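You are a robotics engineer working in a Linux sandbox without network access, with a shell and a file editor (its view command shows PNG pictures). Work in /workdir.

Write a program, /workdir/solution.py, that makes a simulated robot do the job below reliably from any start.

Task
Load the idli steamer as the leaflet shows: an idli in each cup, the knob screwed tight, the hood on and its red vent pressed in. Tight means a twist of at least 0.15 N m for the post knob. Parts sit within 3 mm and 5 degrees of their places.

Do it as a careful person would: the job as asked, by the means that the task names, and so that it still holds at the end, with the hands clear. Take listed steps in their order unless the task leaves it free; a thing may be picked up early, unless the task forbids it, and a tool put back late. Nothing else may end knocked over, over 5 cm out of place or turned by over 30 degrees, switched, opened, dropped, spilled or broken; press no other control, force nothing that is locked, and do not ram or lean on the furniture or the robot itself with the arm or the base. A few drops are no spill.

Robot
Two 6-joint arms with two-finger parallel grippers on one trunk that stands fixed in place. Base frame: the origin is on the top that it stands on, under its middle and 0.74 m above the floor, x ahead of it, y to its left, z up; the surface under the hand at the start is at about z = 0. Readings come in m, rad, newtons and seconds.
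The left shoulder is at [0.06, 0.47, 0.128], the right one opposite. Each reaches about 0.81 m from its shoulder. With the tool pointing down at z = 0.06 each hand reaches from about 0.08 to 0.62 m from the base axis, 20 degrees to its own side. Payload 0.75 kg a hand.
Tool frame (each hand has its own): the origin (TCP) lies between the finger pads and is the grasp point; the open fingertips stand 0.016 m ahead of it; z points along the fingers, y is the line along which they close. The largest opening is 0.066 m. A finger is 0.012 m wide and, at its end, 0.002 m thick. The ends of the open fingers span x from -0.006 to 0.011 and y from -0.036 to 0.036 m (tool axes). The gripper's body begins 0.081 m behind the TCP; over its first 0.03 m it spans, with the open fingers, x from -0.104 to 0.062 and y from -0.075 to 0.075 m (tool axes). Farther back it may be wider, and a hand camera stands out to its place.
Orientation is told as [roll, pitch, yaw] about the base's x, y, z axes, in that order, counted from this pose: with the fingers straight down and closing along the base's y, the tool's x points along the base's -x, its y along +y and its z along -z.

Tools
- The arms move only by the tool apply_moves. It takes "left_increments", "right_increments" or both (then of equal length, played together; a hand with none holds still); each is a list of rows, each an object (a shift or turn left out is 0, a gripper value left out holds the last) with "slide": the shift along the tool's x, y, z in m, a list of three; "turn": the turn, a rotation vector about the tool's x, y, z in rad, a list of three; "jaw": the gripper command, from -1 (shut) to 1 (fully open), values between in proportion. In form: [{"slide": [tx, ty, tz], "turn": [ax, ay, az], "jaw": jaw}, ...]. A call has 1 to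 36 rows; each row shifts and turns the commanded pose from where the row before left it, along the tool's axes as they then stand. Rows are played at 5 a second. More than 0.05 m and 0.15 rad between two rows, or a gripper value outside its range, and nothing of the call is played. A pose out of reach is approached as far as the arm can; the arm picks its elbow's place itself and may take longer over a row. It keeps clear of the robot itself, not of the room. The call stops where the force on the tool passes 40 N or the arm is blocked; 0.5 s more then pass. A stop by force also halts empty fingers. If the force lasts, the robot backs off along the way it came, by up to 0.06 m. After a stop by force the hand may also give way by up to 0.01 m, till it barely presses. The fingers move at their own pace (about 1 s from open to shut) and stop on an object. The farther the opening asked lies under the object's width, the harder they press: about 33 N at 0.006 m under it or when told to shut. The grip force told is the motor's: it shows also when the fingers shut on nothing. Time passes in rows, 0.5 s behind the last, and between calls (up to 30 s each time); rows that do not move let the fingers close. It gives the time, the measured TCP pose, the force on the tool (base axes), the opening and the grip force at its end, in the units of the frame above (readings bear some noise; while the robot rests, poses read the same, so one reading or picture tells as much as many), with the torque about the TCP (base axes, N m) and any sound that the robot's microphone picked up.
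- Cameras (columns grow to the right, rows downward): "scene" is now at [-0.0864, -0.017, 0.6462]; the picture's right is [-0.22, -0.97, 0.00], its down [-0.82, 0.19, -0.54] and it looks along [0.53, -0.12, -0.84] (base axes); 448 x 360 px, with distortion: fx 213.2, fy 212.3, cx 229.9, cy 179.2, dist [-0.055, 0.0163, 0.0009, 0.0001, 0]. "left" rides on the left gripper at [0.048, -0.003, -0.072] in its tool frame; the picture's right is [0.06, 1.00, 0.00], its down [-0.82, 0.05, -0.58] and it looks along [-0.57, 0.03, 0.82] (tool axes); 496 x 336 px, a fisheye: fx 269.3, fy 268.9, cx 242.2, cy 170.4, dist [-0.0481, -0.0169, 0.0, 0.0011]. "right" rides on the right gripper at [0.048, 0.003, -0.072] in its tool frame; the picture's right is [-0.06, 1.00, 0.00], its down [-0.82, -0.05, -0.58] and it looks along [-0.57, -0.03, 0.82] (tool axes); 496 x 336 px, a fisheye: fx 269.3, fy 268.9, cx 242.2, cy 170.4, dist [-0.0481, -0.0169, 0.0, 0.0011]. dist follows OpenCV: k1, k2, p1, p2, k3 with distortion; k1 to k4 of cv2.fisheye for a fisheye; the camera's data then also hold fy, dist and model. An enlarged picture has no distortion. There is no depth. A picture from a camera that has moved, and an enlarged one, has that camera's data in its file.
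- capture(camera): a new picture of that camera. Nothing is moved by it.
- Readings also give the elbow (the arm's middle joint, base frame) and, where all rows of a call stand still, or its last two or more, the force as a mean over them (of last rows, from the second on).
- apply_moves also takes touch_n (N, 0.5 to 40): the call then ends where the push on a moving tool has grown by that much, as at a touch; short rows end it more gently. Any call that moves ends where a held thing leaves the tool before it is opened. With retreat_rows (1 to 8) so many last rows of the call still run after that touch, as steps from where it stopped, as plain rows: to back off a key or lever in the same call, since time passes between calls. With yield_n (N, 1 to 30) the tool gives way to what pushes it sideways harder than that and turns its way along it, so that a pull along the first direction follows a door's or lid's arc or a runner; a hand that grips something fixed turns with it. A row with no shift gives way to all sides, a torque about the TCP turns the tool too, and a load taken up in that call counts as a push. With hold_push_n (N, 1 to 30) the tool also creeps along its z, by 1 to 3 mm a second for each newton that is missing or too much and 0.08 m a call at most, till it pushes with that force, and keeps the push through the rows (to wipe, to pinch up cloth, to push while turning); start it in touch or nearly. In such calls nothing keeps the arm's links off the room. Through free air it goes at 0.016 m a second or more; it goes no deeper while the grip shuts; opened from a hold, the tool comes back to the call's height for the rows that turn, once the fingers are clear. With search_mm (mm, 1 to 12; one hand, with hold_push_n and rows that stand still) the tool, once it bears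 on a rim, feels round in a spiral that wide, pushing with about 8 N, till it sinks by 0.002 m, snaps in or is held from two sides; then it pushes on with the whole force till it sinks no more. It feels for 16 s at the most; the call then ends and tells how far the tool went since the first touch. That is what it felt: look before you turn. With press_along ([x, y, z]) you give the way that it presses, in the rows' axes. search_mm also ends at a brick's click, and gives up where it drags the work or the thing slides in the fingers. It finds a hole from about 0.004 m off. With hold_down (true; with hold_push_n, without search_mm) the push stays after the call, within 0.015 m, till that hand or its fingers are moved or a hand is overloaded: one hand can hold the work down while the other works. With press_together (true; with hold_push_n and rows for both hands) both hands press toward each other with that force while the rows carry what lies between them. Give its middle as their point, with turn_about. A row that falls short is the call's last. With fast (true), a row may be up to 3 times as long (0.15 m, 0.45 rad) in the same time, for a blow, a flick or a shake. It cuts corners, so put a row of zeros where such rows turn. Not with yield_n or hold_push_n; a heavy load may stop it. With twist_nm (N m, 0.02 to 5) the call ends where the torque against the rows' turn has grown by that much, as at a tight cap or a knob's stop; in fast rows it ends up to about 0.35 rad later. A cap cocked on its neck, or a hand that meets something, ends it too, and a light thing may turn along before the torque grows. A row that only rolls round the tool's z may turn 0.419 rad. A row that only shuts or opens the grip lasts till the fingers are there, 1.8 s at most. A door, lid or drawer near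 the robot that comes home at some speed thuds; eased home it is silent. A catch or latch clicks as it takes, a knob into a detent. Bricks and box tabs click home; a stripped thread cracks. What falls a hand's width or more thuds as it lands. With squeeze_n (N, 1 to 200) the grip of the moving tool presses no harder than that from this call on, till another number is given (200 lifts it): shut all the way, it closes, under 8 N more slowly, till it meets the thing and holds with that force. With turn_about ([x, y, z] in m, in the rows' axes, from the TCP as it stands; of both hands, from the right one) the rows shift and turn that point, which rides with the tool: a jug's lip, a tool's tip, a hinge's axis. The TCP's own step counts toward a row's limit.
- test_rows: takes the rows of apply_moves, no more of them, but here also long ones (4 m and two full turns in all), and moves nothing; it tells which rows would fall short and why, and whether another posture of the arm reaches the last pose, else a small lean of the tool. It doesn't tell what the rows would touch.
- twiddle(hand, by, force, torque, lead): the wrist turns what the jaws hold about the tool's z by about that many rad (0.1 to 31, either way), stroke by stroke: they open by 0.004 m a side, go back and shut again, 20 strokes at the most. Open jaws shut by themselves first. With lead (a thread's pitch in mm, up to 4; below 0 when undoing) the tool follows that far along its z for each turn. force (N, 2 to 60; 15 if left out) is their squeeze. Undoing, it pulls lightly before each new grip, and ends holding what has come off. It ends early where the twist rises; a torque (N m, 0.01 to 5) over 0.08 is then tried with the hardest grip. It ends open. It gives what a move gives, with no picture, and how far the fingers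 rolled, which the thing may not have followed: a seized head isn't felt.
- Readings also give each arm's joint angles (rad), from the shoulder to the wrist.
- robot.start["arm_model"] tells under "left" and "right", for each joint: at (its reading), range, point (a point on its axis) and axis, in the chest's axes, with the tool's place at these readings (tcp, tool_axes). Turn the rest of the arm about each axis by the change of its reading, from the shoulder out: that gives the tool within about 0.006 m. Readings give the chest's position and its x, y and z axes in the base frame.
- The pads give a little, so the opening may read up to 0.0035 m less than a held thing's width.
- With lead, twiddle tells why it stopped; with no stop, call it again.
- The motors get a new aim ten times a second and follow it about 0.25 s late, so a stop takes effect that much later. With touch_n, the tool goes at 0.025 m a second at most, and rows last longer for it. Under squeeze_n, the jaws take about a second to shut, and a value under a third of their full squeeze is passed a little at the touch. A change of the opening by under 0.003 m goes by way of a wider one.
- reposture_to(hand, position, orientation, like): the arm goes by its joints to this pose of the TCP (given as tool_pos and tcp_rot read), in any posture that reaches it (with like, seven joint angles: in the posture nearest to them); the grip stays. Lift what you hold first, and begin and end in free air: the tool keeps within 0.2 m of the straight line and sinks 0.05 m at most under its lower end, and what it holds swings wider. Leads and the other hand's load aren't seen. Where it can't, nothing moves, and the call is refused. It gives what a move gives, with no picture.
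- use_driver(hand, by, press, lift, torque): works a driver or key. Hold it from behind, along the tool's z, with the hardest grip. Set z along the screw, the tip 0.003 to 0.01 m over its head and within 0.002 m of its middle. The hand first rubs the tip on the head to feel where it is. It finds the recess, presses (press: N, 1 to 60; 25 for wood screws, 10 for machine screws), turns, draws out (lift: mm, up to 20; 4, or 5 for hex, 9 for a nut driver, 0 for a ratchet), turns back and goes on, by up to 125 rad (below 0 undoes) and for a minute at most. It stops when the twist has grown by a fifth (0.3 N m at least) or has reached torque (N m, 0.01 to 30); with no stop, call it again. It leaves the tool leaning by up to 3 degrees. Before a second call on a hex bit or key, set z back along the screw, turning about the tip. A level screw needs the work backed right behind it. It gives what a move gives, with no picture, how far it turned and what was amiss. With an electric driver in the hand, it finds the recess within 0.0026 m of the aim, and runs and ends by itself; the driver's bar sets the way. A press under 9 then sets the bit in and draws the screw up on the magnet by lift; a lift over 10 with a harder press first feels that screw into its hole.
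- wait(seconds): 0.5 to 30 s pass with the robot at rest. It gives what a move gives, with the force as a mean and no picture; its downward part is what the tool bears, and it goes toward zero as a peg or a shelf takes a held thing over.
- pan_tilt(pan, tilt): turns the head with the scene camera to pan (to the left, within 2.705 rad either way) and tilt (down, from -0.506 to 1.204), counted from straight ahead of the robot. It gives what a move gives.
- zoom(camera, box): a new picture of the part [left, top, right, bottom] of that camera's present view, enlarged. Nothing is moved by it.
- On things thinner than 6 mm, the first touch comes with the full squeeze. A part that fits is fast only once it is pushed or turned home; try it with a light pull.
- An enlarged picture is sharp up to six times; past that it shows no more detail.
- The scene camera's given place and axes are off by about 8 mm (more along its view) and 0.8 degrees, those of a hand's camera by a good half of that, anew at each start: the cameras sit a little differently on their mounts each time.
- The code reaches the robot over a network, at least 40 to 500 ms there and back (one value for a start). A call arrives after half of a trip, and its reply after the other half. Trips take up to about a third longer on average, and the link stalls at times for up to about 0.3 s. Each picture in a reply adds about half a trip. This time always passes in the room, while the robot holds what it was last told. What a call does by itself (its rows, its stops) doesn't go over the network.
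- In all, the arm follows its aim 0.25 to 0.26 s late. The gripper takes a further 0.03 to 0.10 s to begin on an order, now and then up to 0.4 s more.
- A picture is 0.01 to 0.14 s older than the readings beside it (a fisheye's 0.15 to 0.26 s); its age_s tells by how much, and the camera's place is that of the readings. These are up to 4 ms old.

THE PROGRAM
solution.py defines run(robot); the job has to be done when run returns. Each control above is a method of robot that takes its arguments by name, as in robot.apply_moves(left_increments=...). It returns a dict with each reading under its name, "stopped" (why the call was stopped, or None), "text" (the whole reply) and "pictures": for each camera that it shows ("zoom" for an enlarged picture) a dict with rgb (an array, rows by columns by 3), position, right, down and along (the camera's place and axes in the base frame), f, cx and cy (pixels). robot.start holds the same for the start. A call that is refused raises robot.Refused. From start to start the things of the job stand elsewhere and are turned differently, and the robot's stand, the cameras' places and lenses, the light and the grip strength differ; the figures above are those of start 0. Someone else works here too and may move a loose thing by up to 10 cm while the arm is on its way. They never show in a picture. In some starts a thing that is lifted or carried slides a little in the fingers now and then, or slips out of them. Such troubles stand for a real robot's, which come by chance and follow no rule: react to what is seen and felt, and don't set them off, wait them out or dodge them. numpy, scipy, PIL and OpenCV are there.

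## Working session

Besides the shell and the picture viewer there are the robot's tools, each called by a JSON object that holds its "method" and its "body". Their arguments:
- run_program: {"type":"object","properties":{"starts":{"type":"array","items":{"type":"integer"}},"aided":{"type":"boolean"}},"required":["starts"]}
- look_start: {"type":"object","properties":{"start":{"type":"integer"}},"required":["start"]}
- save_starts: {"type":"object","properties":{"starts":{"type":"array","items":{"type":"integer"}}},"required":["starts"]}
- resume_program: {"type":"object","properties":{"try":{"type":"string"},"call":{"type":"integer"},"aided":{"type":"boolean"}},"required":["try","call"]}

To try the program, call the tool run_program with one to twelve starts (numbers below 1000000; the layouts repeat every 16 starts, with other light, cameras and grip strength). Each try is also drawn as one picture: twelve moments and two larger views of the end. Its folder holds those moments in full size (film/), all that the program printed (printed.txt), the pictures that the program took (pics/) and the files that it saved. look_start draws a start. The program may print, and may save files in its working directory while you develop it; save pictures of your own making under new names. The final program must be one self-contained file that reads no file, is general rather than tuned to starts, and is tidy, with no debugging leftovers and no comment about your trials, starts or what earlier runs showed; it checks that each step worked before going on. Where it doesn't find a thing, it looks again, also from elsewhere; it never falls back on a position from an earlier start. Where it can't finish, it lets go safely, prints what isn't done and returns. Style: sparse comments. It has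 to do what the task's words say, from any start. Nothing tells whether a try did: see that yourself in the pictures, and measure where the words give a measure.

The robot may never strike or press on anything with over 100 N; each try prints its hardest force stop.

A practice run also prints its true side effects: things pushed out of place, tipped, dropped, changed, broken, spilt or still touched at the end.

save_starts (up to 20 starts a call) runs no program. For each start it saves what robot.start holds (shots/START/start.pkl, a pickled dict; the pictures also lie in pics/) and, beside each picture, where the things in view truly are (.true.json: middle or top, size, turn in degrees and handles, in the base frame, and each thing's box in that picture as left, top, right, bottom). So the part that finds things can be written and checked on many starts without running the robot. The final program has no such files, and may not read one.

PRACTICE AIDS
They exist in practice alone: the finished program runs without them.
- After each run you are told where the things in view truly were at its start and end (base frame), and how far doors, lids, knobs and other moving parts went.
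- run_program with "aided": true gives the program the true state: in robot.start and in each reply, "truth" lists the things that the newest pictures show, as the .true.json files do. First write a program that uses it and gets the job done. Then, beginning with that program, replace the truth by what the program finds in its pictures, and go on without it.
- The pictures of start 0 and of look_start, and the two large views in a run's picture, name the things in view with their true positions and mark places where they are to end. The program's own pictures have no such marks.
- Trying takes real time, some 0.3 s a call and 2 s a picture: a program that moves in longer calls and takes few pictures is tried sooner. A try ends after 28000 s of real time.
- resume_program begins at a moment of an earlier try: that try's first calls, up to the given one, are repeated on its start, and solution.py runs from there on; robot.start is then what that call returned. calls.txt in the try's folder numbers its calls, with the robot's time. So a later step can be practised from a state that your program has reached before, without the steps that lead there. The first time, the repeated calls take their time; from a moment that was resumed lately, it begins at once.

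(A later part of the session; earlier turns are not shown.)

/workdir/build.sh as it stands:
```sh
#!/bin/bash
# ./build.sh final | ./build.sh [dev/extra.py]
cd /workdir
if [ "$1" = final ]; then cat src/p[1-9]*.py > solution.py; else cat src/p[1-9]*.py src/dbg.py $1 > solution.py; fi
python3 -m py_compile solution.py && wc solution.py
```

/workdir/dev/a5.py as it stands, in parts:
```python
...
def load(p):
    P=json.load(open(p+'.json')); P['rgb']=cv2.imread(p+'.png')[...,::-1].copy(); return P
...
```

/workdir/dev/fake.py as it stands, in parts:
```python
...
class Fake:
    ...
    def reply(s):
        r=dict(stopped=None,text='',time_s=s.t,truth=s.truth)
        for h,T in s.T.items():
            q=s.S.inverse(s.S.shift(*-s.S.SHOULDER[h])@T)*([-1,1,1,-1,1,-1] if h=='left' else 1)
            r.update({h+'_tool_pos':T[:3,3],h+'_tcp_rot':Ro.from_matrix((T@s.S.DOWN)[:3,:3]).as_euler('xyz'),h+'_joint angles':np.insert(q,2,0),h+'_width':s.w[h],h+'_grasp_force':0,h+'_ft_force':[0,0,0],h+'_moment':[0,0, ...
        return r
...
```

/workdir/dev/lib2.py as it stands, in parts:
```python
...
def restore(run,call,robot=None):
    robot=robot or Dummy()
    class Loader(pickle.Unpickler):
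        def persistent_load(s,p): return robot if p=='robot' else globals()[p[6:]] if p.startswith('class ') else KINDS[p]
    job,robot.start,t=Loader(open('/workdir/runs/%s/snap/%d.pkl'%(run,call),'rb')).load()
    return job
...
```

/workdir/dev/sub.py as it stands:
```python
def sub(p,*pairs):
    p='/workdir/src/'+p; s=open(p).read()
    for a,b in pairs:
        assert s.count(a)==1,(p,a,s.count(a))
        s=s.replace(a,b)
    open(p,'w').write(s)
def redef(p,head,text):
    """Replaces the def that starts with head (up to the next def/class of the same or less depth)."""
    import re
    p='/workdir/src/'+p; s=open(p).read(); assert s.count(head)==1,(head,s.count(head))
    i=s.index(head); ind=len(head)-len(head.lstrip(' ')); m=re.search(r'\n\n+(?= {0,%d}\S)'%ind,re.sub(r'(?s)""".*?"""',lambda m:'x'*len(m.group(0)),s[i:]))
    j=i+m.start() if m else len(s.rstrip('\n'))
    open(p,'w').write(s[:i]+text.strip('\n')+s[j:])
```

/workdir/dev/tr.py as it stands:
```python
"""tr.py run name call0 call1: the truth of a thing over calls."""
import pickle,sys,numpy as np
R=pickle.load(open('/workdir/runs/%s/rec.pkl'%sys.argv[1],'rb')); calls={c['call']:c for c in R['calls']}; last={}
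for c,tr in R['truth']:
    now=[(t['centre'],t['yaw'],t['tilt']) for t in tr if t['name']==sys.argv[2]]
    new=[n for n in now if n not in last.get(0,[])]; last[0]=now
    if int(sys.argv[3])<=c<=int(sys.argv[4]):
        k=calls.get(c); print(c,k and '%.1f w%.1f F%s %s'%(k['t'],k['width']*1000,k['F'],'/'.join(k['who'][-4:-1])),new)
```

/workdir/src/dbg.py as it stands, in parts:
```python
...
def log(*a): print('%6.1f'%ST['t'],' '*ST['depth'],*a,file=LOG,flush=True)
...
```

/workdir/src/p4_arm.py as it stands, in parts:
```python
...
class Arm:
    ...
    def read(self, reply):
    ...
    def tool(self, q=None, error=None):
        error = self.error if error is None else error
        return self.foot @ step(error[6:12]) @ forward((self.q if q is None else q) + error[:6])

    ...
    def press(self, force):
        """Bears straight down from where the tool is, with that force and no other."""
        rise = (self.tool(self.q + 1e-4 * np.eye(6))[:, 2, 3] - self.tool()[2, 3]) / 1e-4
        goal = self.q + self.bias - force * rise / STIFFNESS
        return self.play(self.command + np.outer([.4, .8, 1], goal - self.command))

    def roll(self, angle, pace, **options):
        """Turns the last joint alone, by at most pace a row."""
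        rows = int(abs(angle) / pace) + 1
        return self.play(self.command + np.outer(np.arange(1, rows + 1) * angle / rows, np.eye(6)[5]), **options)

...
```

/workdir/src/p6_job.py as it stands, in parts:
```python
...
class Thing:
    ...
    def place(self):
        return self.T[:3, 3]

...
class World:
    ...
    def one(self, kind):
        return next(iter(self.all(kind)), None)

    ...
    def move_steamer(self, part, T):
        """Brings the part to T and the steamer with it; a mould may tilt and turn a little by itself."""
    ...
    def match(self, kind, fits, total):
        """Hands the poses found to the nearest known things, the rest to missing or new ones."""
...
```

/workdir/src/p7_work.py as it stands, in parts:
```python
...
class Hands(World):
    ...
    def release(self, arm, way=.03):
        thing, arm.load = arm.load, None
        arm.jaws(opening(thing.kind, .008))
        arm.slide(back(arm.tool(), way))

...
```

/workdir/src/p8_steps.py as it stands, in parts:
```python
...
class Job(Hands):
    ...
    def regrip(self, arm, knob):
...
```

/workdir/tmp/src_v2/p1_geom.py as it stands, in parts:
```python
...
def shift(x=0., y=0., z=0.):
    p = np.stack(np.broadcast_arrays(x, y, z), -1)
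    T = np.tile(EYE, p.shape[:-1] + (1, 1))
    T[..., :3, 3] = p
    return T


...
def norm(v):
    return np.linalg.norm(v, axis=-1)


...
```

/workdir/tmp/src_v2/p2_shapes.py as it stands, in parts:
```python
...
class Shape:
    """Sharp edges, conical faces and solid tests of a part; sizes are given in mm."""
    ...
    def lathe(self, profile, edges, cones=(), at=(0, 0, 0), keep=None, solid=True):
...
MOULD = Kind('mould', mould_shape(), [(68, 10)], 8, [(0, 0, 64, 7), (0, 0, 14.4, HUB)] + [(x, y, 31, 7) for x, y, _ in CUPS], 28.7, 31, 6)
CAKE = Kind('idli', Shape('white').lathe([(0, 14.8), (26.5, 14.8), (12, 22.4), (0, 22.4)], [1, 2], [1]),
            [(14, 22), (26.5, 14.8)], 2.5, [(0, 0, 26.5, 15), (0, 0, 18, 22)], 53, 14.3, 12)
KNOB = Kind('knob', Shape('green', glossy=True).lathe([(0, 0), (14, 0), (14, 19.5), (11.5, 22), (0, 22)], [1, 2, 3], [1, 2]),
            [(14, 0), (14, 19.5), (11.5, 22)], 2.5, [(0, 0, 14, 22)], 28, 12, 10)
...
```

```bash
cd /workdir && cat > dev/j10.py <<'EOF'
import re,sys
for run in sys.argv[1:]:
    L=open('/workdir/runs/%s/dbg.txt'%run).read().split('> screw_knob',1)[1].split('> put_hood')[0].split('\n'); out=[]
    for l in L:
        m=re.search(r'(press \d+|roll) q6 (\S+) .*Mz (\S+) F.* w (\S+) tcp \[ *(\S+) +(\S+) +([\d.]+) *\].*\], (\S+)\)\]$',l)
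        if m: out.append('%s q%s M%s w%s z%s y%d'%(m[1].replace('press ','P').replace('roll','r'),m[2],m[3].replace('0.','.'),m[4][1:],m[7][1:],float(m[8])))
        elif '##' in l: out.append('STOP')
    i=max(k for k,o in enumerate(out) if re.match(r'r q-2\.[67]',o))
    first=[k for k,o in enumerate(out) if o=='STOP']
    j=min([i]+first[:1])
    print(run,len(out),' | '.join(out[j-1:j+9]),'...',' | '.join(out[-8:]))
EOF
python3 dev/j10.py 015_start10{0,1,2,3,4,5,6,7}
```

```text
015_start100 66 P0 q2.68 M.01 w7.6 z68.2 y-85 | r q-2.70 M.02 w3.5 z68.1 y-85 | P13 q-2.74 M-.06 w6.7 z69.7 y-85 | r q-0.65 M.01 w6.7 z68.9 y156 | P13 q-0.66 M-.02 w6.7 z69.1 y157 | STOP | r q0.01 M-.05 w6.7 z69.2 y118 | P18 q0.01 M-.11 w6.7 z68.9 y118 | r q0.01 M.05 w6.7 z68.6 y118 | r q0.01 M.17 w6.7 z69. y118 ... r q0.01 M-.05 w6.7 z69.2 y118 | P18 q0.01 M-.11 w6.7 z68.9 y118 | r q0.01 M.05 w6.7 z68.6 y118 | r q0.01 M.17 w6.7 z69. y118 | r q0.03 M.19 w6.7 z68.6 y117 | r q0.05 M.17 w6.7 z68.9 y116 | r q0.07 M.22 w6.7 z68.9 y115 | P0 q0.07 M-.13 w6.7 z68.7 y115
015_start101 106 P0 q2.68 M-.04 w7.0 z70.3 y102 | r q-2.70 M.04 w4.0 z69.1 y102 | P13 q-2.71 M.00 w7.6 z68.6 y102 | r q-0.62 M.05 w7.6 z68.2 y-18 | P13 q-0.63 M-.01 w7.6 z68.2 y-18 | STOP | r q0.13 M-.18 w7.6 z68. y-61 | P18 q0.12 M-.03 w7.6 z67.1 y-61 | r q0.12 M.08 w7.5 z66.7 y-61 | r q0.14 M.11 w7.8 z66.2 y-61 ... r q0.82 M.15 w7.2 z61.2 y-84 | r q0.84 M.15 w7.2 z61.2 y-85 | r q0.86 M.17 w7.2 z61.2 y-86 | r q0.88 M.17 w7.2 z61.2 y-87 | r q0.90 M.22 w7.2 z61.2 y-89 | r q0.92 M.19 w7.2 z61.2 y-90 | r q0.94 M.22 w7.2 z61.2 y-91 | P0 q0.94 M-.08 w7.2 z61.5 y-91
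015_start102 66 P0 q2.69 M-.02 w7.1 z68.7 y108 | r q-2.69 M-.01 w4.4 z68.8 y108 | P13 q-2.70 M-.01 w6.7 z70.1 y108 | r q-0.61 M.06 w6.9 z69.2 y-13 | P13 q-0.61 M-.07 w6.9 z69.2 y-12 | STOP | r q0.12 M-.13 w6.9 z69.1 y-54 | P18 q0.11 M-.04 w6.9 z68.7 y-54 | r q0.11 M.05 w6.9 z68.6 y-54 | r q0.12 M.19 w6.9 z68.9 y-55 ... r q0.12 M-.13 w6.9 z69.1 y-54 | P18 q0.11 M-.04 w6.9 z68.7 y-54 | r q0.11 M.05 w6.9 z68.6 y-54 | r q0.12 M.19 w6.9 z68.9 y-55 | r q0.13 M.20 w6.9 z68.9 y-56 | r q0.15 M.19 w6.9 z68.9 y-57 | r q0.17 M.23 w6.9 z68.9 y-58 | P0 q0.17 M-.16 w6.9 z69.2 y-58
015_start103 67 P0 q2.68 M-.03 w7.3 z70.2 y90 | r q-2.69 M-.02 w4.5 z71.1 y90 | P13 q-2.71 M-.07 w7.3 z70.7 y91 | r q-0.62 M.02 w7.3 z70.2 y-29 | P13 q-0.62 M.00 w7.3 z70.2 y-29 | STOP | r q0.32 M-.14 w6.7 z69.3 y-77 | P18 q0.31 M-.13 w6.7 z69. y-77 | r q0.31 M.08 w6.7 z69. y-77 | r q0.32 M.12 w6.6 z69. y-77 ... r q0.31 M.08 w6.7 z69. y-77 | r q0.32 M.12 w6.6 z69. y-77 | r q0.34 M.16 w6.6 z69. y-78 | r q0.36 M.17 w6.6 z69.4 y-79 | r q0.37 M.17 w6.6 z69.2 y-80 | r q0.39 M.19 w6.6 z69.2 y-81 | r q0.42 M.21 w6.6 z69.2 y-82 | P0 q0.42 M-.12 w6.6 z69.3 y-82
015_start104 67 P0 q2.69 M-.02 w7.4 z68.2 y165 | r q-2.69 M-.02 w4.6 z68.6 y165 | P13 q-2.70 M-.03 w6.9 z72.1 y165 | r q-0.61 M.05 w6.9 z71.5 y45 | P13 q-0.61 M-.03 w6.9 z71.4 y45 | STOP | r q0.05 M-.15 w6.9 z71.3 y7 | P18 q0.04 M-.08 w6.9 z71.4 y8 | r q0.04 M.04 w6.9 z71.4 y8 | r q0.05 M.18 w6.9 z71.3 y7 ... P18 q0.04 M-.08 w6.9 z71.4 y8 | r q0.04 M.04 w6.9 z71.4 y8 | r q0.05 M.18 w6.9 z71.3 y7 | r q0.07 M.18 w6.9 z71.3 y6 | r q0.09 M.20 w6.9 z71.3 y5 | r q0.11 M.18 w6.9 z71.3 y4 | r q0.12 M.23 w6.9 z71.3 y3 | P0 q0.12 M-.10 w6.9 z71.3 y3
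015_start105 67 P0 q2.68 M-.04 w6.8 z69.4 y50 | r q-2.69 M.02 w3.9 z69.8 y50 | P13 q-2.70 M-.01 w7.4 z70.1 y50 | r q-0.61 M.03 w7.4 z69.9 y-70 | P13 q-0.61 M-.02 w7.4 z69.9 y-70 | STOP | r q0.05 M-.11 w7.4 z69.6 y-108 | P18 q0.05 M-.04 w7.4 z69.2 y-108 | r q0.05 M.02 w7.4 z69.2 y-108 | r q0.05 M.16 w7.4 z69.2 y-108 ... P18 q0.05 M-.04 w7.4 z69.2 y-108 | r q0.05 M.02 w7.4 z69.2 y-108 | r q0.05 M.16 w7.4 z69.2 y-108 | r q0.07 M.17 w7.4 z69.2 y-109 | r q0.09 M.20 w7.4 z69.2 y-110 | r q0.11 M.21 w7.4 z69.2 y-111 | r q0.13 M.22 w7.4 z69.2 y-112 | P0 q0.13 M-.12 w7.4 z69.5 y-112
015_start106 67 P0 q2.69 M.01 w7.4 z68.1 y3 | r q-2.70 M.02 w4.3 z68.4 y3 | P13 q-2.70 M-.06 w7.7 z68. y3 | r q-0.61 M.03 w7.7 z67.3 y-115 | P13 q-0.61 M.01 w7.7 z67.3 y-116 | STOP | r q0.31 M-.15 w6.6 z65.6 y-160 | P18 q0.31 M-.08 w6.5 z65.5 y-160 | r q0.31 M.06 w6.5 z65.5 y-160 | r q0.31 M.17 w6.6 z65.5 y-160 ... r q0.31 M.17 w6.6 z65.5 y-160 | r q0.34 M.18 w6.6 z65.5 y-161 | r q0.35 M.19 w6.6 z65.5 y-162 | r q0.37 M.16 w6.6 z65.5 y-163 | r q0.39 M.21 w6.5 z65.5 y-164 | r q0.41 M.19 w6.5 z65.4 y-165 | r q0.43 M.24 w6.5 z65.4 y-166 | P0 q0.43 M-.15 w6.5 z65.3 y-166
015_start107 67 P0 q2.68 M.00 w7.2 z68.2 y142 | r q-2.69 M-.03 w4.4 z68.3 y142 | P13 q-2.70 M-.06 w7.1 z70.1 y142 | r q-0.61 M-.03 w7.1 z69.5 y23 | P13 q-0.61 M-.04 w7.1 z69.5 y22 | STOP | r q0.13 M-.11 w7.1 z69.4 y-20 | P18 q0.12 M-.04 w7.1 z69.4 y-20 | r q0.12 M.06 w7.1 z69. y-20 | r q0.12 M.17 w7.1 z69.1 y-20 ... P18 q0.12 M-.04 w7.1 z69.4 y-20 | r q0.12 M.06 w7.1 z69. y-20 | r q0.12 M.17 w7.1 z69.1 y-20 | r q0.15 M.16 w7.1 z69. y-21 | r q0.16 M.17 w7.1 z69. y-22 | r q0.18 M.20 w7.1 z69. y-23 | r q0.20 M.24 w7.1 z69.2 y-24 | P0 q0.20 M-.08 w7.1 z69.6 y-24
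```

```bash
cd /workdir && cp -r src tmp/src_v3 && python3 - <<'EOF'
import sys; sys.path.insert(0,'dev')
from sub import *
sub('p2_shapes.py',("""Shape('white').lathe([(0, 14.8), (26.5, 14.8), (12, 22.4), (0, 22.4)], [1, 2], [1]),
            [(14, 22), (26.5, 14.8)], 2.5,""","""Shape('white').lathe([(0, 0), (12, 0), (25.9, 8.6), (26.5, 14.8), (25.2, 16.9), (12, 21.4), (0, 22.4)], [2, 3, 4], [2]),
            [(25.9, 8.6), (14, 21.5), (25.2, 16.9), (26.5, 14.8)], 2.5,"""))
EOF
python3 - <<'EOF'
import pickle
for s in (101,100,106):
    R=pickle.load(open('/workdir/runs/015_start%d/rec.pkl'%s,'rb'))
    k=[c for c in R['calls'] if 'tighten' in c['who']][0]['call']; print(s,k,[c['call'] for c in R['calls'] if 'screw_knob' in c['who']][0])
EOF
ls runs/015_start101/snap runs/015_start100/snap runs/015_start106/snap | tr '\n' ' '; ls dev; cat dev/x9.py 2>/dev/null | head -30
```

```text
101 517 423
100 535 444
106 555 463
runs/015_start100/snap: 0.pkl 103.pkl 128.pkl 152.pkl 161.pkl 189.pkl 191.pkl 235.pkl 255.pkl 279.pkl 298.pkl 300.pkl 356.pkl 375.pkl 393.pkl 419.pkl 421.pkl 443.pkl 45.pkl 545.pkl 587.pkl 609.pkl 71.pkl  runs/015_start101/snap: 0.pkl 125.pkl 148.pkl 171.pkl 194.pkl 196.pkl 227.pkl 245.pkl 264.pkl 283.pkl 285.pkl 338.pkl 361.pkl 382.pkl 401.pkl 403.pkl 422.pkl 45.pkl 47.pkl 567.pkl 592.pkl 606.pkl 616.pkl 625.pkl 637.pkl 645.pkl 657.pkl 665.pkl 677.pkl 685.pkl 697.pkl 705.pkl 717.pkl 725.pkl 87.pkl  runs/015_start106/snap: 0.pkl 124.pkl 146.pkl 164.pkl 190.pkl 192.pkl 229.pkl 250.pkl 267.pkl 279.pkl 280.pkl 289.pkl 308.pkl 310.pkl 357.pkl 369.pkl 378.pkl 403.pkl 425.pkl 444.pkl 446.pkl 45.pkl 462.pkl 47.pkl 568.pkl 604.pkl 675.pkl 684.pkl 711.pkl 87.pkl a1.py
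a2.py
a3.py
a4.py
a5.py
a6.py
a7.py
a8.py
a9.py
b1.py
b2.py
b3.py
b4.py
b5.py
c1.py
c2.py
cam.py
d1.py
d2.py
d3.py
dry.py
e1.py
e2.py
e3.py
e4.py
ed1.py
f1.py
f2.py
f3.py
f4.py
f5.py
f6.py
fake.py
g1.py
g2.py
g3.py
g4.py
g5.py
h1.py
i1.py
i2.py
i3.py
i4.py
i5.py
j1.py
j10.py
j2.py
j3.py
j4.py
j5.py
j6.py
j7.py
j8.py
j9.py
kin.py
lg
lib.py
lib2.py
moves.py
replay.py
shp.py
sub.py
tr.py
x1.py
x2.py
x3.py
```

```bash
cd /workdir && cat > dev/x4.py <<'EOF'

def DEV(robot):
    now=robot.start; x=now['right_tool_pos']
    run,snap,call=min((('015_start101',422,516),('015_start100',443,534),('015_start106',462,554)),key=lambda r:norm(np.array([c['q'] for c in pickle.load(open('/workdir/runs/%s/rec.pkl'%r[0],'rb'))['calls'] if c['call']==r[2]][0])-np.delete(now['right_joint angles'],2)))
    job=restore(robot,run,snap); ST['call']=call; arm=job.right; arm.read(now); arm.command,arm.bias=arm.q.copy(),np.zeros(6)
    knob=job.one(KNOB); T=arm.tool()@arm.grip; job.move_steamer(knob,shift(*T[:2,3],knob.place[2])); knob.T=T
    log(run,'grip force',now['right_grasp_force'])
    job.regrip(arm,knob)
    arm.press(10); felt=[]
    for k in range(30):
        arm.roll(.03,.04); felt.append(arm.reply['right_moment'][2])
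        if np.mean(felt[-3:])>.36: break
    arm.press(0); job.release(arm,.04)
EOF
./build.sh dev/x4.py
```

```text
 1798 11167 91691 solution.py
```

{"method": "resume_program", "body": {"try": "015_start101", "call": 516, "aided": true}}

```text
start 101: the program ran to its end; ended at 1012 s after 28 calls; force stops 0; side effects: none; picture: runs/016_start101/film.png
truly, at the start (base frame, m): steamer dish middle [0.375, -0.16, 0.079], turned -90.0 degrees; idli mould middle [0.279, 0.01, 0.021], turned -90.0 degrees; idli middle [0.245, -0.327, 0.015], turned -89.0 degrees; idli middle [0.219, -0.496, 0.016], turned -56.0 degrees; idli middle [0.1, -0.174, 0.011], turned -145.0 degrees; idli mould middle [0.3, 0.167, 0.021], turned -55.0 degrees; idli middle [0.398, -0.335, 0.015], turned -149.0 degrees; idli middle [0.167, -0.293, 0.013], turned -114.0 degrees; idli middle [0.316, -0.453, 0.015], turned -84.0 degrees; idli mould middle [0.467, 0.193, 0.021], turned -97.0 degrees; idli middle [0.509, -0.406, 0.011], turned 97.0 degrees; idli middle [0.409, -0.472, 0.015], turned -101.0 degrees; idli middle [0.511, -0.535, 0.011], turned -57.0 degrees; steamer hood middle [0.51, 0.0, 0.088], turned -90.0 degrees; post knob middle [0.23, -0.152, 0.011], turned -37.0 degrees; steam vent middle [0.522, -0.194, 0.012], turned -12.0 degrees
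truly, at the end (base frame, m): steamer dish middle [0.395, -0.175, 0.079], turned -88.0 degrees; idli mould middle [0.39, -0.175, 0.041], turned -88.0 degrees; idli middle [0.417, -0.137, 0.118], turned -153.0 degrees; idli mould middle [0.389, -0.176, 0.083], turned -89.0 degrees; idli middle [0.353, -0.176, 0.118], turned -51.0 degrees; idli middle [0.417, -0.213, 0.118], turned -104.0 degrees; idli mould middle [0.398, -0.17, 0.125], turned 151.0 degrees; idli middle [0.351, -0.176, 0.076], turned -57.0 degrees; idli middle [0.35, -0.177, 0.034], turned -3.0 degrees; steamer hood middle [0.51, 0.0, 0.088], turned -90.0 degrees; post knob middle [0.395, -0.175, 0.157], turned -74.0 degrees; steam vent middle [0.27, -0.096, 0.012], turned 33.0 degrees; peg block middle [0.232, -0.21, 0.008], turned -90.0 degrees; filter lid middle [0.305, 0.345, 0.014], turned -90.0 degrees; steel platter middle [0.321, -0.402, 0.006], turned -89.0 degrees; tap seal middle [0.32, 0.515, 0.013], turned -90.0 degrees
```

```bash
cd /workdir && cat > dev/kn <<'EOF'
#!/bin/bash
sed -E 's/ tw [-0-9.]+//; s/\(\[[-0-9., ]+\], ([-0-9.]+)(, [0-9]+)?\)/\1\2/g' /workdir/runs/$1/dbg.txt | cut -c1-${3:-110} | head -${2:-40}
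EOF
chmod +x dev/kn; dev/kn 016_start101
```

```text
 724.5  015_start101 grip force 22.0
 980.6  press 0 q6 0.13 Mz -0.11 F [0.7 1.6 3.4] w 27.8 tcp [ 396.5 -173.   167.6] [-88.0, -61.0]
 984.4  roll q6 -2.69 Mz 0.01 F [1.  1.3 1.2] w 53.8 tcp [ 396.8 -173.   167.5] [-88.0, -61.0]
 984.4  f001_genexpr green share 1.00 n 80 at [ 394.8 -174.4  145.6] moved [-2.2 -1.7 -0.6] lean 0.3 turned -0
 993.3  press 10 q6 -2.72 Mz -0.09 F [7.  5.  9.9] w 27.6 tcp [ 393.5 -174.4  167.8] [-88.0, -61.0]
 994.3  roll q6 -2.72 Mz 0.09 F [ 5.6  5.1 11.2] w 27.4 tcp [ 393.6 -174.6  168.1] [-88.0, -61.0]
 995.2  roll q6 -2.69 Mz 0.10 F [ 5.3  3.7 10.4] w 27.3 tcp [ 393.1 -174.7  167.6] [-88.0, -61.0]
 996.2  roll q6 -2.66 Mz 0.09 F [1.4 1.2 6. ] w 27.1 tcp [ 392.9 -174.7  167.6] [-88.0, -61.0]
 997.1  roll q6 -2.64 Mz 0.21 F [2.3 0.7 5.9] w 27.1 tcp [ 392.7 -174.6  167.6] [-88.0, -62.0]
 998.1  roll q6 -2.61 Mz 0.22 F [4.3 4.1 9.4] w 27.1 tcp [ 392.6 -174.6  167.6] [-88.0, -64.0]
 999.0  roll q6 -2.58 Mz 0.23 F [4.5 2.8 9.5] w 27.1 tcp [ 392.6 -174.6  167.6] [-88.0, -65.0]
 999.9  roll q6 -2.56 Mz 0.26 F [0.8 0.  8.5] w 27.1 tcp [ 392.6 -174.6  167.6] [-88.0, -67.0]
1000.9  roll q6 -2.53 Mz 0.25 F [1.9 1.2 8.4] w 27.1 tcp [ 392.4 -174.5  167.6] [-88.0, -68.0]
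1001.8  roll q6 -2.50 Mz 0.29 F [3.1 0.7 9.3] w 27.1 tcp [ 392.5 -174.6  167.6] [-88.0, -69.0]
1002.7  roll q6 -2.47 Mz 0.29 F [ 4.2  2.4 10.1] w 27.1 tcp [ 392.5 -174.5  167.5] [-88.0, -70.0]
1003.6  roll q6 -2.44 Mz 0.32 F [ 3.9  3.1 10.5] w 27.1 tcp [ 392.3 -174.7  167.2] [-89.0, -71.0]
1004.6  roll q6 -2.42 Mz 0.34 F [2.2 1.5 9.4] w 27.1 tcp [ 392.2 -174.6  167.2] [-89.0, -72.0]
1005.5  roll q6 -2.39 Mz 0.37 F [ 4.   2.7 10.3] w 27.1 tcp [ 392.1 -174.6  167.4] [-89.0, -73.0]
1006.4  roll q6 -2.36 Mz 0.40 F [ 3.6  2.2 10.7] w 27.1 tcp [ 392.2 -174.5  167.5] [-89.0, -74.0]
1007.8  press 0 q6 -2.37 Mz -0.04 F [-0.3  0.3 -0.4] w 27.1 tcp [ 391.7 -174.4  167.6] [-88.0, -74.0]
1011.4  TRUTH [-88.0, -88.0, -89.0, 151.0, -134.0, -153.0, 35.0, 177.0, -51.0, -104.0, 3.0, -57.0, -3.0, -74.0
1011.4  end; real 757 s
```

View /workdir/runs/015_start106/film.png

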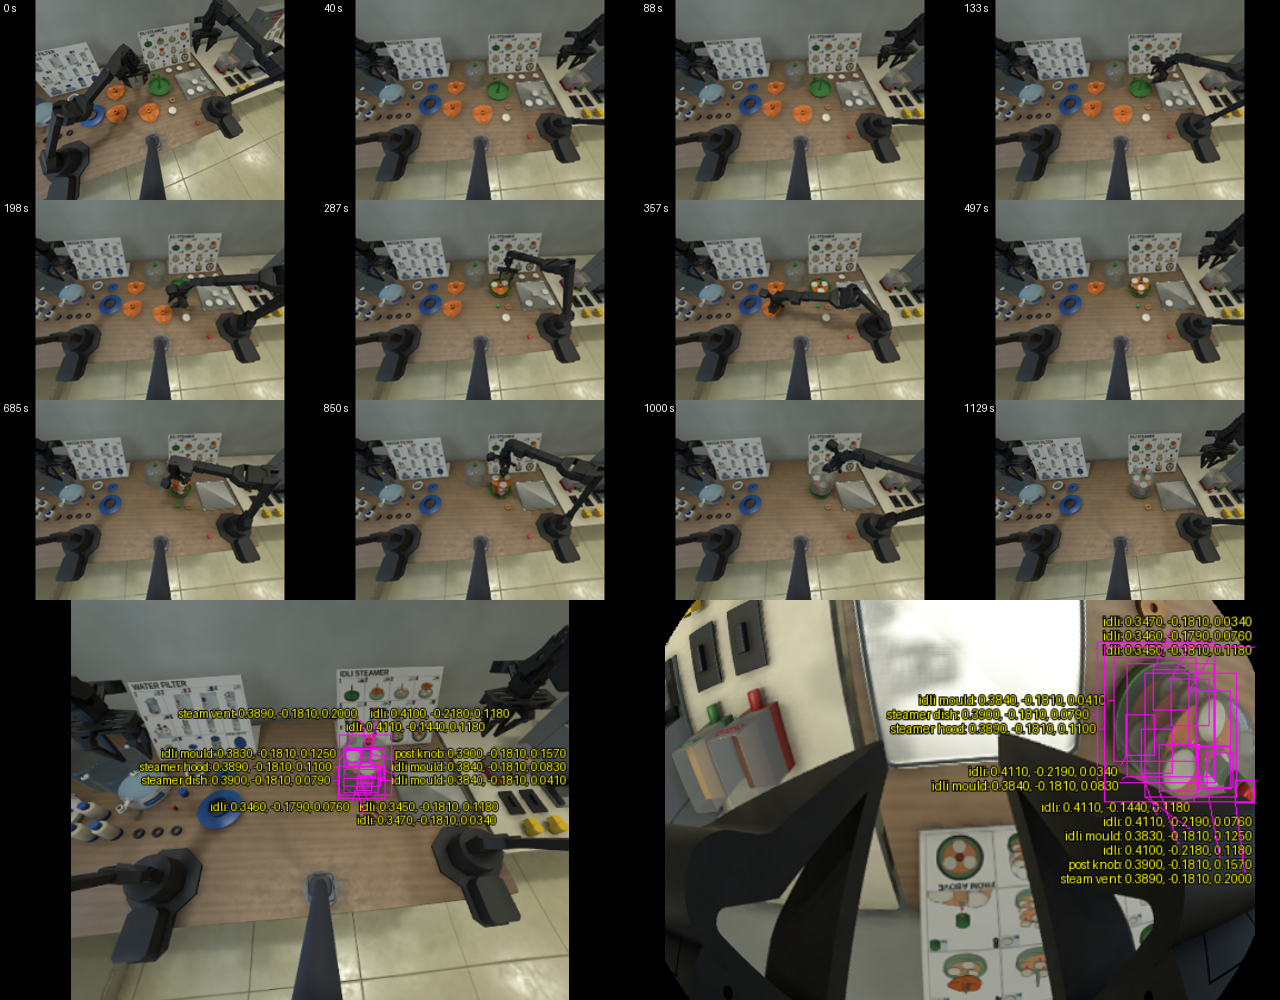

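```bash
cd /workdir && cat > dev/fin.py <<'EOF'
"""fin.py run...: how the parts sit at the end, from the truth of an aided run."""
import pickle,sys,numpy as np
for run in sys.argv[1:]:
    R=pickle.load(open('/workdir/runs/%s/rec.pkl'%run,'rb')); best=None
    full=[(c,tr) for c,tr in R['truth'] if any(t['name']=='steamer dish' for t in tr)]
    n=lambda tr: sum(t['name']=='idli' and t['centre'][2]>.03 for t in tr)
    c,tr=max(full[-25:],key=lambda x:(n(x[1]),x[0]))
    d=[t for t in tr if t['name']=='steamer dish'][0]; o=np.array(d['centre'][:2]); out=[]
    for name in ('idli mould','idli','post knob','steamer hood','steam vent'):
        row=[]
        for t in sorted([t for t in tr if t['name']==name],key=lambda t:t['centre'][2]):
            p=np.array(t['centre'][:2])-o; yaw=np.radians(d['yaw']+90)
            if name=='idli':
                cups=[-.0429*np.array([np.cos(yaw+k*2*np.pi/3),np.sin(yaw+k*2*np.pi/3)]) for k in range(3)]; e=min(np.linalg.norm(p-q) for q in cups)
            elif name=='idli mould':
                y=np.radians(t['yaw']+90); e=np.linalg.norm(p+.0049*np.array([np.cos(y),np.sin(y)]))
            else: e=np.linalg.norm(p)
            row.append('%.1f'%(e*1000)+('/t%d'%t['tilt'] if t['tilt']>1 else '')+('/y%d'%((t['yaw']-d['yaw']+60)%120-60) if name=='idli mould' else '')+('/z%d'%(t['centre'][2]*1000) if name not in('idli','idli mould') else ''))
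        out.append(name.split()[-1]+' '+' '.join(row))
    print(run,c,' | '.join(out))
EOF
python3 dev/fin.py 015_start10{0,1,2,3,4,5,6,7}; dev/lg 015 105 "> put_hood" 70 190 | grep -v genexpr | sed -n '8,24p'; sed -n 518,522p runs/015_start105/dbg.txt | cut -c1-190
```

```text
015_start100 610 mould 1.3/y0 1.1/y-2 1.1/y0 | idli 0.9 1.8 1.1 2.7 2.0 1.5 1.1 1.6 0.8 | knob 0.0/z157 | hood 0.0/z110 | vent 0.0/z200
015_start101 725 mould 1.1/y-1 1.1/y-2 0.9/y-2 | idli 0.2 0.6 2.2 1.6 2.3 1.3 2.3 2.0 2.4 | knob 0.0/z157 | hood 290.5/t91/z83 | vent 147.9/z12
015_start102 582 mould 1.4/y1 1.3/y0 1.9/y0 | idli 2.5 0.6 1.1 0.4 2.3 0.9 0.8 1.3 1.1 | knob 0.0/z157 | hood 0.0/z110 | vent 0.0/z200
015_start103 598 mould 1.2/y2 0.3/y0 0.7/y-1 | idli 2.6 1.9 1.4 0.6 1.7 1.2 0.9 1.1 1.4 | knob 0.0/z157 | hood 1.4/z110 | vent 177.5/z12
015_start104 622 mould 1.1/y0 1.1/y-1 1.0/y0 | idli 0.9 1.0 2.2 1.2 1.8 2.1 1.4 0.5 0.7 | knob 0.0/z157 | hood 0.0/z110 | vent 0.0/z200
015_start105 695 mould 1.3/y0 1.0/y0 1.0/y-1 | idli 2.1 1.3 1.4 1.5 1.4 2.1 2.6 1.1 1.2 | knob 0.0/z157 | hood 1.0/z110 | vent 182.4/z12
015_start106 712 mould 1.1/y0 1.1/y-1 2.1/y-1 | idli 1.0 1.0 0.1 1.0 2.3 1.9 0.5 2.1 1.5 | knob 0.0/z157 | hood 1.0/z110 | vent 1.0/z200
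015_start107 549 mould 1.1/y-1 0.8/y0 1.4/y0 | idli 0.9 1.4 0.5 0.9 2.1 0.5 0.7 0.5 0.2 | knob 0.0/z157 | hood 1.4/z110 | vent 1.4/z200
 931.1    go right at [430.2  15.5 222.4] yaw 52 tilt 40 off [-6.   1.6 -1.6]
 940.3    look_at_load slid 0.7 middle in tool [-0.   0.2  8.6] rot [-40.2  -0.3] F [-3.7 -4.6 -2.1] w 29.4
 945.4   go right at [ 308.4 -119.4  362.5] yaw 57 tilt 40 off [ 0.7 -2.3 -4.1]
 945.4   look_at_load slid 0.0 middle in tool [-0.1  0.2  8.6] rot [-40.2  -0.2] F [2.4 2.9 2.3] w 29.4
 945.4   check_steamer 0.66
 957.8    look_at_load slid 0.1 middle in tool [-0.1  0.2  8.6] rot [-40.2  -0.2] F [ 1.1  3.3 -1.8] w 29.4
 957.8   aim off [ 1.2 -1.1 -0.2] [ 0.3  0.3 -0.1] F [ 1.1  3.3 -1.8] w 29.4
 966.9    look_at_load slid 0.0 middle in tool [-0.1  0.2  8.6] rot [-40.1  -0.1] F [ 1.   1.5 -1.4] w 29.4
 966.9   aim off [-1.3 -0.2 -0.6] [-0.1  0.1 -0.1] F [ 1.   1.5 -1.4] w 29.4
 969.3   lower to 20.5 off [ 0.2  5.7 10.8] [ 1.4  0.1 -0.6] F [ 0.2 -2.7  8.8] w 29.6
 973.6   !! TROUBLE the hood does not sit in the dish
 973.6  snapshot 553
 973.6  > recover
 976.9   > survey
 980.8    go right at [ 300. -470.  300.] yaw -0 tilt -0 off [ 4.6 -2.4 -0.4]
 980.8      detect dish 0 of 1 []
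 980.8  snapshot 562
 966.9    look_at_load slid 0.0 middle in tool [-0.1  0.2  8.6] rot [-40.1  -0.1] F [ 1.   1.5 -1.4] w 29.4
 966.9   aim off [-1.3 -0.2 -0.6] [-0.1  0.1 -0.1] F [ 1.   1.5 -1.4] w 29.4
 969.3   lower to 20.5 off [ 0.2  5.7 10.8] [ 1.4  0.1 -0.6] F [ 0.2 -2.7  8.8] w 29.6
 973.6   f209_genexpr green share 0.51 n 99 at [ 310.5 -111.    31.9] moved [-1.2 -2.   0.6] lean 1.2 turned 0.0
 973.6   !! TROUBLE the hood does not sit in the dish
```

```bash
cd /workdir && sed -n 455,462p runs/015_start104/dbg.txt | cut -c1-190;  sed -n 494,542p runs/015_start104/dbg.txt | cut -c1-210 | grep -v -E "snapshot|detect|> (survey|recover)"
```

```text
1036.7    go right at [ 378.9 -157.6  244.9] yaw 44 tilt -5 off [-5.6  0.7  3.7]
1036.7    f160_genexpr orange share 0.65 n 192 at [ 376.4 -160.1  104.6] moved [-0.2 -0.2 -0. ] lean 0.2 turned 0.3
1036.7    f161_genexpr green share 0.86 n 50 at [ 376.  -159.9   -0.3] moved [-0.3  0.  -1. ] lean 0.0 turned 0.0
1036.7     steamer [ 376.  -159.9   -0.3] yaw 32.1 top askew [0.6] true [([0.372, -0.166, 0.079], -88.0)] [(0.0, 0), (0.0, 0), (0.0, 0)]
1036.7   > take right hood[514.   7.   0.]  
1041.2    go right at [484.9 -26.3 222.4] yaw 50 tilt 40 off [-3.9  2.7 -3.7]
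1041.2    f162_genexpr green share 0.98 n 100 at [512.6   7.6   0.2] moved [-0.5 -0.1  0.2] lean 0.1 turned 0.0
1060.0    !! TROUBLE the fingers did not get round the hood
1134.4   f171_genexpr green share 1.00 n 97 at [ 375.7 -160.7   23. ] moved [-0.9 -1.9  0. ] lean 0.1 turned 0.0
1134.4  > press_vent
1134.4   > take right vent[ 165. -378.    0.]  
1144.9    go right at [ 161.4 -346.8   70.7] yaw -84 tilt 30 off [4.6 1.7 0.1]
1144.9    f172_genexpr red share 0.99 n 83 at [ 163.7 -375.8    1.2] moved [0.4 0.1 1.2] lean 0.3 turned 0.0
1150.9      ## apply_moves None right hand out of reach, approached as far as the arm can: row 2 (row 2: the arm would meet the robot's body; short by 0.005 m and 0.0 rad)
1152.2      ## apply_moves None right hand out of reach, approached as far as the arm can: row 1 (row 1: the arm would meet the robot's body; short by 0.012 m and 0.035 rad)
1154.2    !! TROUBLE the fingers did not get round the vent
1162.6    go right at [ 300. -470.  300.] yaw -0 tilt -0 off [ 0.9  0.8 -5. ]
1162.6  > press_vent
1162.6   > take right vent[ 165. -377.    0.]  
1174.7    go right at [ 195.1 -383.    70.7] yaw 170 tilt 30 off [ 1.6 -1.4 -0.8]
1174.7    f173_genexpr red share 0.88 n 84 at [ 163.6 -376.1    1.7] moved [ 4.5 -1.3  1.7] lean 0.2 turned -0.0
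1179.5      ## apply_moves None right hand out of reach, approached as far as the arm can: row 6 (row 6: the arm would meet the robot's body; short by 0.005 m and 0.0 rad)
1180.7      ## apply_moves None right hand out of reach, approached as far as the arm can: row 1 (row 1: the arm would meet the robot's body; short by 0.005 m and 0.017 rad)
1182.0      ## apply_moves None right hand out of reach, approached as far as the arm can: row 1 (row 1: the arm would meet the robot's body; short by 0.015 m and 0.035 rad)
1183.6    !! TROUBLE the fingers did not get round the vent
1194.2    go right at [ 300. -470.  300.] yaw -0 tilt -0 off [-2.  -0.8 -4.7]
1194.2  > press_vent
1194.2   > take right vent[ 165. -378.    0.]  
1204.3    go right at [ 173.6 -348.    70.7] yaw -107 tilt 30 off [-1.   2.1 -0.1]
1204.3    f174_genexpr red share 0.92 n 84 at [ 163.8 -376.2    1.3] moved [1.3 2.1 1.3] lean 0.3 turned 0.0
1214.4     f175_genexpr red share 1.00 n 50 at [ 165.7 -374.6   26.6] moved [0.1 0.8 0.5] lean 1.3 turned 0.0
1214.4    look_at_load slid 1.0 middle in tool [0.5 0.  9.8] rot [-31.3   1. ] F [-0.8  0.5 -2.8] w 24.6
1222.2   go right at [ 372.4 -164.4  254.7] yaw 47 tilt 31 off [-0.8 -1.7 -4.4]
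1222.2    f176_genexpr red share 1.00 n 50 at [ 374.4 -162.9  224.3] moved [-0.1  0.1 -0.2] lean 0.8 turned 0.0
1222.2   look_at_load slid 0.3 middle in tool [ 0.6  0.  10. ] rot [-31.4   0.5] F [-2.6 -2.5 -1.4] w 24.6
1222.2   f177_genexpr green share 0.89 n 99 at [ 377.2 -157.7   22.6] moved [ 1.8  3.2 -0.5] lean 0.8 turned -0.0
1222.2   > thread right [ 375.2 -159.1  188.8]   
1235.7      f178_genexpr red share 0.96 n 50 at [ 373.6 -158.3  201.7] moved [-0.1 -0.1 -0. ] lean 0.5 turned -0.0
1235.7     look_at_load slid 0.2 middle in tool [0.7 0.1 9.9] rot [-31.2   0.7] F [-0.5 -0.8 -0.6] w 24.6
1235.7    aim off [-1.6  0.8  0.6] [0.2 0.5 0.4] F [-0.5 -0.8 -0.6] w 24.6
1238.4    lower to 190.5 off [ 1.6 -0.7  1.4] [-0.  -0.2 -0.2] F [-0.3 -0.1  1.6] w 24.6
1240.1   press 15 q6 -0.09 tw 0.01 Mz 0.04 F [ 4.6  5.1 16.3] w 24.6 tcp [ 372.5 -164.8  217.4] [([0.372, -0.166, 0.079], -88.0), ([0.371, -0.166, 0.157], 3.0)]
1241.7   press 25 q6 -0.09 tw 0.00 Mz -0.02 F [ 9.1 10.1 29. ] w 24.6 tcp [ 370.9 -165.9  217.7] [([0.371, -0.166, 0.079], -88.0), ([0.371, -0.167, 0.157], 3.0)]
1243.3   press 0 q6 -0.09 tw 0.04 Mz 0.04 F [-0.7  0.  -0.5] w 24.6 tcp [ 370.6 -166.1  217.8] [([0.371, -0.166, 0.079], -88.0), ([0.371, -0.167, 0.157], 3.0)]
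1247.3   f179_genexpr red share 1.00 n 74 at [ 375.  -160.5  190.5] moved [ 1.5  2.8 -1.3] lean 0.5 turned -0.0
1247.3   !! TROUBLE the vent is not pressed in
```

```bash
cd /workdir && for s in 100 102 104 106 107; do echo == $s; awk '/> press_vent/{f=1} f' runs/015_start$s/dbg.txt | grep -E "lower|press [0-9]|heard|red share.*|aim|TROUBLE the vent|thread" | grep -v "n 50" | sed -E 's/q6.*Mz [-0-9.]+//; s/\[\(\[.*//' | cut -c1-130 | tail -12; done; python3 dev/tr.py 015_start104 "steam vent" 575 625 | grep -v "\[\]$" | cut -c1-150
```

```text
== 100
 929.6    f195_genexpr red share 1.00 n 68 at [ 524.1 -149.9   -0.1] moved [ 0.5 -0.8 -0.1] lean 0.1 turned -0.0
 938.3     f196_genexpr red share 1.00 n 38 at [ 524.1 -150.2   18.7] moved [ 0.2 -0.3  1.4] lean 0.7 turned -0.0
 945.1    f197_genexpr red share 0.92 n 38 at [ 356.9 -130.8  235.5] moved [-0.   0.1  0.1] lean 1.4 turned 0.0
 945.1   > thread right [ 357.5 -125.2  188.5]   
 948.2      f199_genexpr red share 1.00 n 38 at [ 357.9 -125.2  200.3] moved [-0.1 -0.   0. ] lean 0.2 turned 0.0
 948.2    aim off [ 0.4  0.  -0.3] [ 0.1 -0.2 -0. ] F [-0.4 -1.3 -0.6] w 24.2
 949.9    lower to 190.2 off [-0.3  0.5 -0.1] [ 0.1 -0.1  0.2] F [1.9 1.4 1.1] w 24.2
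 951.0      ## apply_moves None heard: snap
 951.0   press 15  F [ 3.8  2.6 16.3] w 24.2 tcp [ 356.2 -125.5  216.1] 
 952.2   press 0  F [-0.3  0.   1. ] w 24.2 tcp [ 356.2 -125.6  216.6] 
 955.3   f200_genexpr red share 0.91 n 68 at [ 356.1 -125.5  189.4] moved [-0.5 -0.4  1. ] lean 0.5 turned -0.0
== 102
1008.7    f148_genexpr red share 1.00 n 68 at [157.3 -75.6  -0.3] moved [-0.4 -0.8 -0.3] lean 0.2 turned -0.0
1019.3     f149_genexpr red share 0.97 n 39 at [156.8 -75.6  21.3] moved [0.  0.1 0.1] lean 0.7 turned -0.0
1024.2    f150_genexpr red share 0.97 n 40 at [ 323.  -111.3  230.6] moved [-0.  -0.1  0.1] lean 0.7 turned 0.0
1024.2   > thread right [ 322.9 -112.8  188.6]   
1031.3      f152_genexpr red share 1.00 n 40 at [ 322.6 -112.6  201.6] moved [-0.1 -0.3  0.2] lean 0.4 turned 0.0
1031.3    aim off [-0.3  0.2  0.8] [-0.1  0.4  0.2] F [ 0.4 -0.8 -1.9] w 24.6
1033.4    lower to 190.3 off [0.9 0.3 1. ] [-0.1 -0.1  0.2] F [2.2 3.8 2.1] w 24.6
1034.7      ## apply_moves None heard: snap
1034.7   press 15  F [1.3 1.9 8.7] w 24.6 tcp [ 322.2 -113.9  218.3] 
1036.1   press 0  F [ 0.3  1.  -0.7] w 24.6 tcp [ 322.2 -113.9  218.8] 
1039.5   f153_genexpr red share 0.90 n 68 at [ 322.4 -113.2  188.9] moved [ 0.   0.4 -0.4] lean 0.5 turned -0.0
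== 104
1247.3   !! TROUBLE the vent is not pressed in
1263.7    f180_genexpr red share 0.97 n 68 at [ 375.4 -160.6  189.8] moved [ 0.3 -0.1 -0.7] lean 0.1 turned 0.0
1273.7     f181_genexpr red share 0.95 n 38 at [ 376.2 -161.3  213.8] moved [ 0.1  0.  -0.1] lean 0.1 turned 0.0
1275.7    f182_genexpr red share 1.00 n 38 at [ 377.5 -161.4  228.3] moved [ 0.1  0.  -0.1] lean 0.4 turned -0.0
1275.7   > thread right [ 375.3 -160.9  188.2]   
1286.4      f184_genexpr red share 1.00 n 38 at [ 375.1 -161.   199.6] moved [-0.2 -0.2  0.1] lean 0.8 turned 0.0
1286.4    aim off [-0.2 -0.1 -0.8] [-0.5  0.6  0.1] F [-0.7 -1.7 -1.1] w 24.4
1289.2    lower to 189.9 off [ 0.1 -0.6  0. ] [-0.3  0.4 -0.3] F [2.4 3.6 3.4] w 24.4
1290.8      ## apply_moves None heard: snap
1290.8   press 15  F [ 2.6  2.5 12.6] w 24.4 tcp [ 373.5 -163.2  217.4] 
1292.4   press 0  F [-1.2  0.6 -0.5] w 24.4 tcp [ 373.3 -163.4  217.7] 
1296.4   f185_genexpr red share 0.91 n 67 at [ 375.2 -161.1  188.7] moved [ 0.8  1.  -0.5] lean 0.3 turned -0.0
== 106
1088.1   !! TROUBLE the vent is not pressed in
1098.7    f170_genexpr red share 0.99 n 68 at [ 391.6 -177.6  188.8] moved [ 0.5  0.2 -0.7] lean 0.3 turned 0.0
1107.7     f171_genexpr red share 0.95 n 37 at [ 390.9 -178.7  211.3] moved [-0.6 -0.5  0.9] lean 0.2 turned -0.0
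1108.7    f172_genexpr red share 0.89 n 38 at [ 390.8 -176.8  227.6] moved [ 0.1  0.  -0.1] lean 0.1 turned -0.0
1108.7   > thread right [ 391.1 -178.1  187.4]   
1117.9      f174_genexpr red share 0.97 n 38 at [ 391.4 -177.5  199.6] moved [-0.1 -0.1  0. ] lean 0.1 turned 0.0
1117.9    aim off [0.3 0.6 0. ] [0.  0.1 0.1] F [4.2 3.  1.5] w 24.9
1119.7    lower to 189.1 off [-0.9 -0.2  1.1] [-0.2  0.3  0.1] F [4.5 3.8 1.8] w 24.9
1120.9      ## apply_moves None heard: snap
1120.9   press 15  F [ 4.6  3.8 10.8] w 24.9 tcp [ 388.7 -180.2  216.5] 
1122.1   press 0  F [-0.5  0.9 -1.2] w 24.9 tcp [ 388.4 -180.5  216.8] 
1125.4   f175_genexpr red share 0.93 n 68 at [ 390.5 -177.8  188.9] moved [1.4 1.8 0. ] lean 0.1 turned 0.0
== 107
 952.2    f166_genexpr red share 0.99 n 68 at [  90.2 -229.1    0.2] moved [-1.4  0.6  0.2] lean 0.2 turned 0.0
 960.1     f167_genexpr red share 0.98 n 47 at [  89.  -229.6   24.9] moved [-0.8  0.9  0.8] lean 1.7 turned -0.0
 965.2    f168_genexpr red share 0.96 n 47 at [ 318.  -101.1  228.2] moved [ 0.1 -0.  -0.2] lean 1.1 turned 0.0
 965.2   > thread right [ 321.2 -103.9  188.4]   
 974.3      f170_genexpr red share 0.94 n 47 at [ 321.7 -103.5  199.9] moved [ 0.6  0.6 -0.3] lean 1.1 turned 0.0
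 974.3    aim off [ 0.6  0.4 -0.7] [ 0.6 -0.9  0. ] F [0.5 0.5 0.8] w 24.3
 976.4    lower to 190.1 off [ 0.8  0.8 -0.3] [ 0.1 -0.   0.3] F [-0.4 -0.5  1.3] w 24.3
 977.7   press 15  F [ 2.7  3.8 14.3] w 24.3 tcp [ 319.4 -107.3  216. ] 
 979.0   press 25  F [ 7.   8.7 27.1] w 24.3 tcp [ 318.4 -108.3  216.1] 
 980.3   press 0  F [0.2 1.2 0. ] w 24.3 tcp [ 318.7 -108.4  216.3] 
 983.8   f171_genexpr red share 0.96 n 74 at [ 320.5 -105.5  189.1] moved [ 0.   0.4 -0.1] lean 0.9 turned -0.0
576 1230.1 w24.6 F[0.2, -1.0, -2.6] aim/settle/play [([0.371, -0.165, 0.212], 39.0, 1)]
578 1232.9 w24.6 F[-1.5, -1.8, -2.1] aim/settle/play [([0.37, -0.164, 0.212], 39.0, 1)]
579 1234.3 w24.6 F[-0.9, -1.3, -1.2] aim/settle/play [([0.371, -0.166, 0.212], 39.0, 1)]
580 1235.7 w24.6 F[-0.5, -0.8, -0.6] aim/settle/play [([0.37, -0.164, 0.212], 39.0, 1)]
582 1238.4 w24.6 F[-0.3, -0.1, 1.6] slide/follow/play [([0.373, -0.165, 0.202], 38.0, 1)]
583 1240.1 w24.6 F[4.6, 5.1, 16.3] press_vent/press/play [([0.371, -0.167, 0.202], 39.0, 1)]
584 1241.7 w24.6 F[9.1, 10.1, 29.0] press_vent/press/play [([0.37, -0.168, 0.202], 39.0, 1)]
586 1244.9 w33.8 F[-1.2, -0.9, -0.4] press_vent/release/jaws [([0.371, -0.166, 0.201], 43.0, 0)]
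604 1273.7 w24.4 F[-2.8, -3.2, -3.5] slide/follow/play [([0.372, -0.167, 0.225], 43.0, 0)]
606 1275.7 w24.4 F[-3.1, -3.6, -3.0] go/follow/play [([0.373, -0.167, 0.239], 42.0, 0)]
607 None [([0.373, -0.167, 0.24], 42.0, 0)]
609 1279.4 w24.4 F[3.4, 2.7, 1.9] slide/follow/play [([0.372, -0.167, 0.209], 42.0, 0)]
610 1280.8 w24.4 F[3.6, 4.0, 1.8] aim/settle/play [([0.37, -0.167, 0.21], 42.0, 0)]
611 1282.2 w24.4 F[-2.7, -1.5, -2.9] aim/settle/play [([0.371, -0.167, 0.213], 42.0, 0)]
612 1283.6 w24.4 F[-0.6, -0.9, -0.3] aim/settle/play [([0.37, -0.167, 0.213], 42.0, 0)]
614 1286.4 w24.4 F[-0.7, -1.7, -1.1] aim/settle/play [([0.371, -0.167, 0.211], 43.0, 1)]
615 None [([0.37, -0.167, 0.21], 43.0, 1)]
616 1289.2 w24.4 F[2.4, 3.6, 3.4] slide/follow/play [([0.371, -0.167, 0.201], 42.0, 0)]
617 1290.8 w24.4 F[2.6, 2.5, 12.6] press_vent/press/play [([0.37, -0.167, 0.2], 42.0, 0)]
618 1292.4 w24.4 F[-1.2, 0.6, -0.5] press_vent/press/play [([0.37, -0.168, 0.2], 42.0, 0)]
619 1294.0 w33.3 F[0.1, 0.3, 0.8] press_vent/release/jaws [([0.371, -0.167, 0.2], 42.0, 0)]
```

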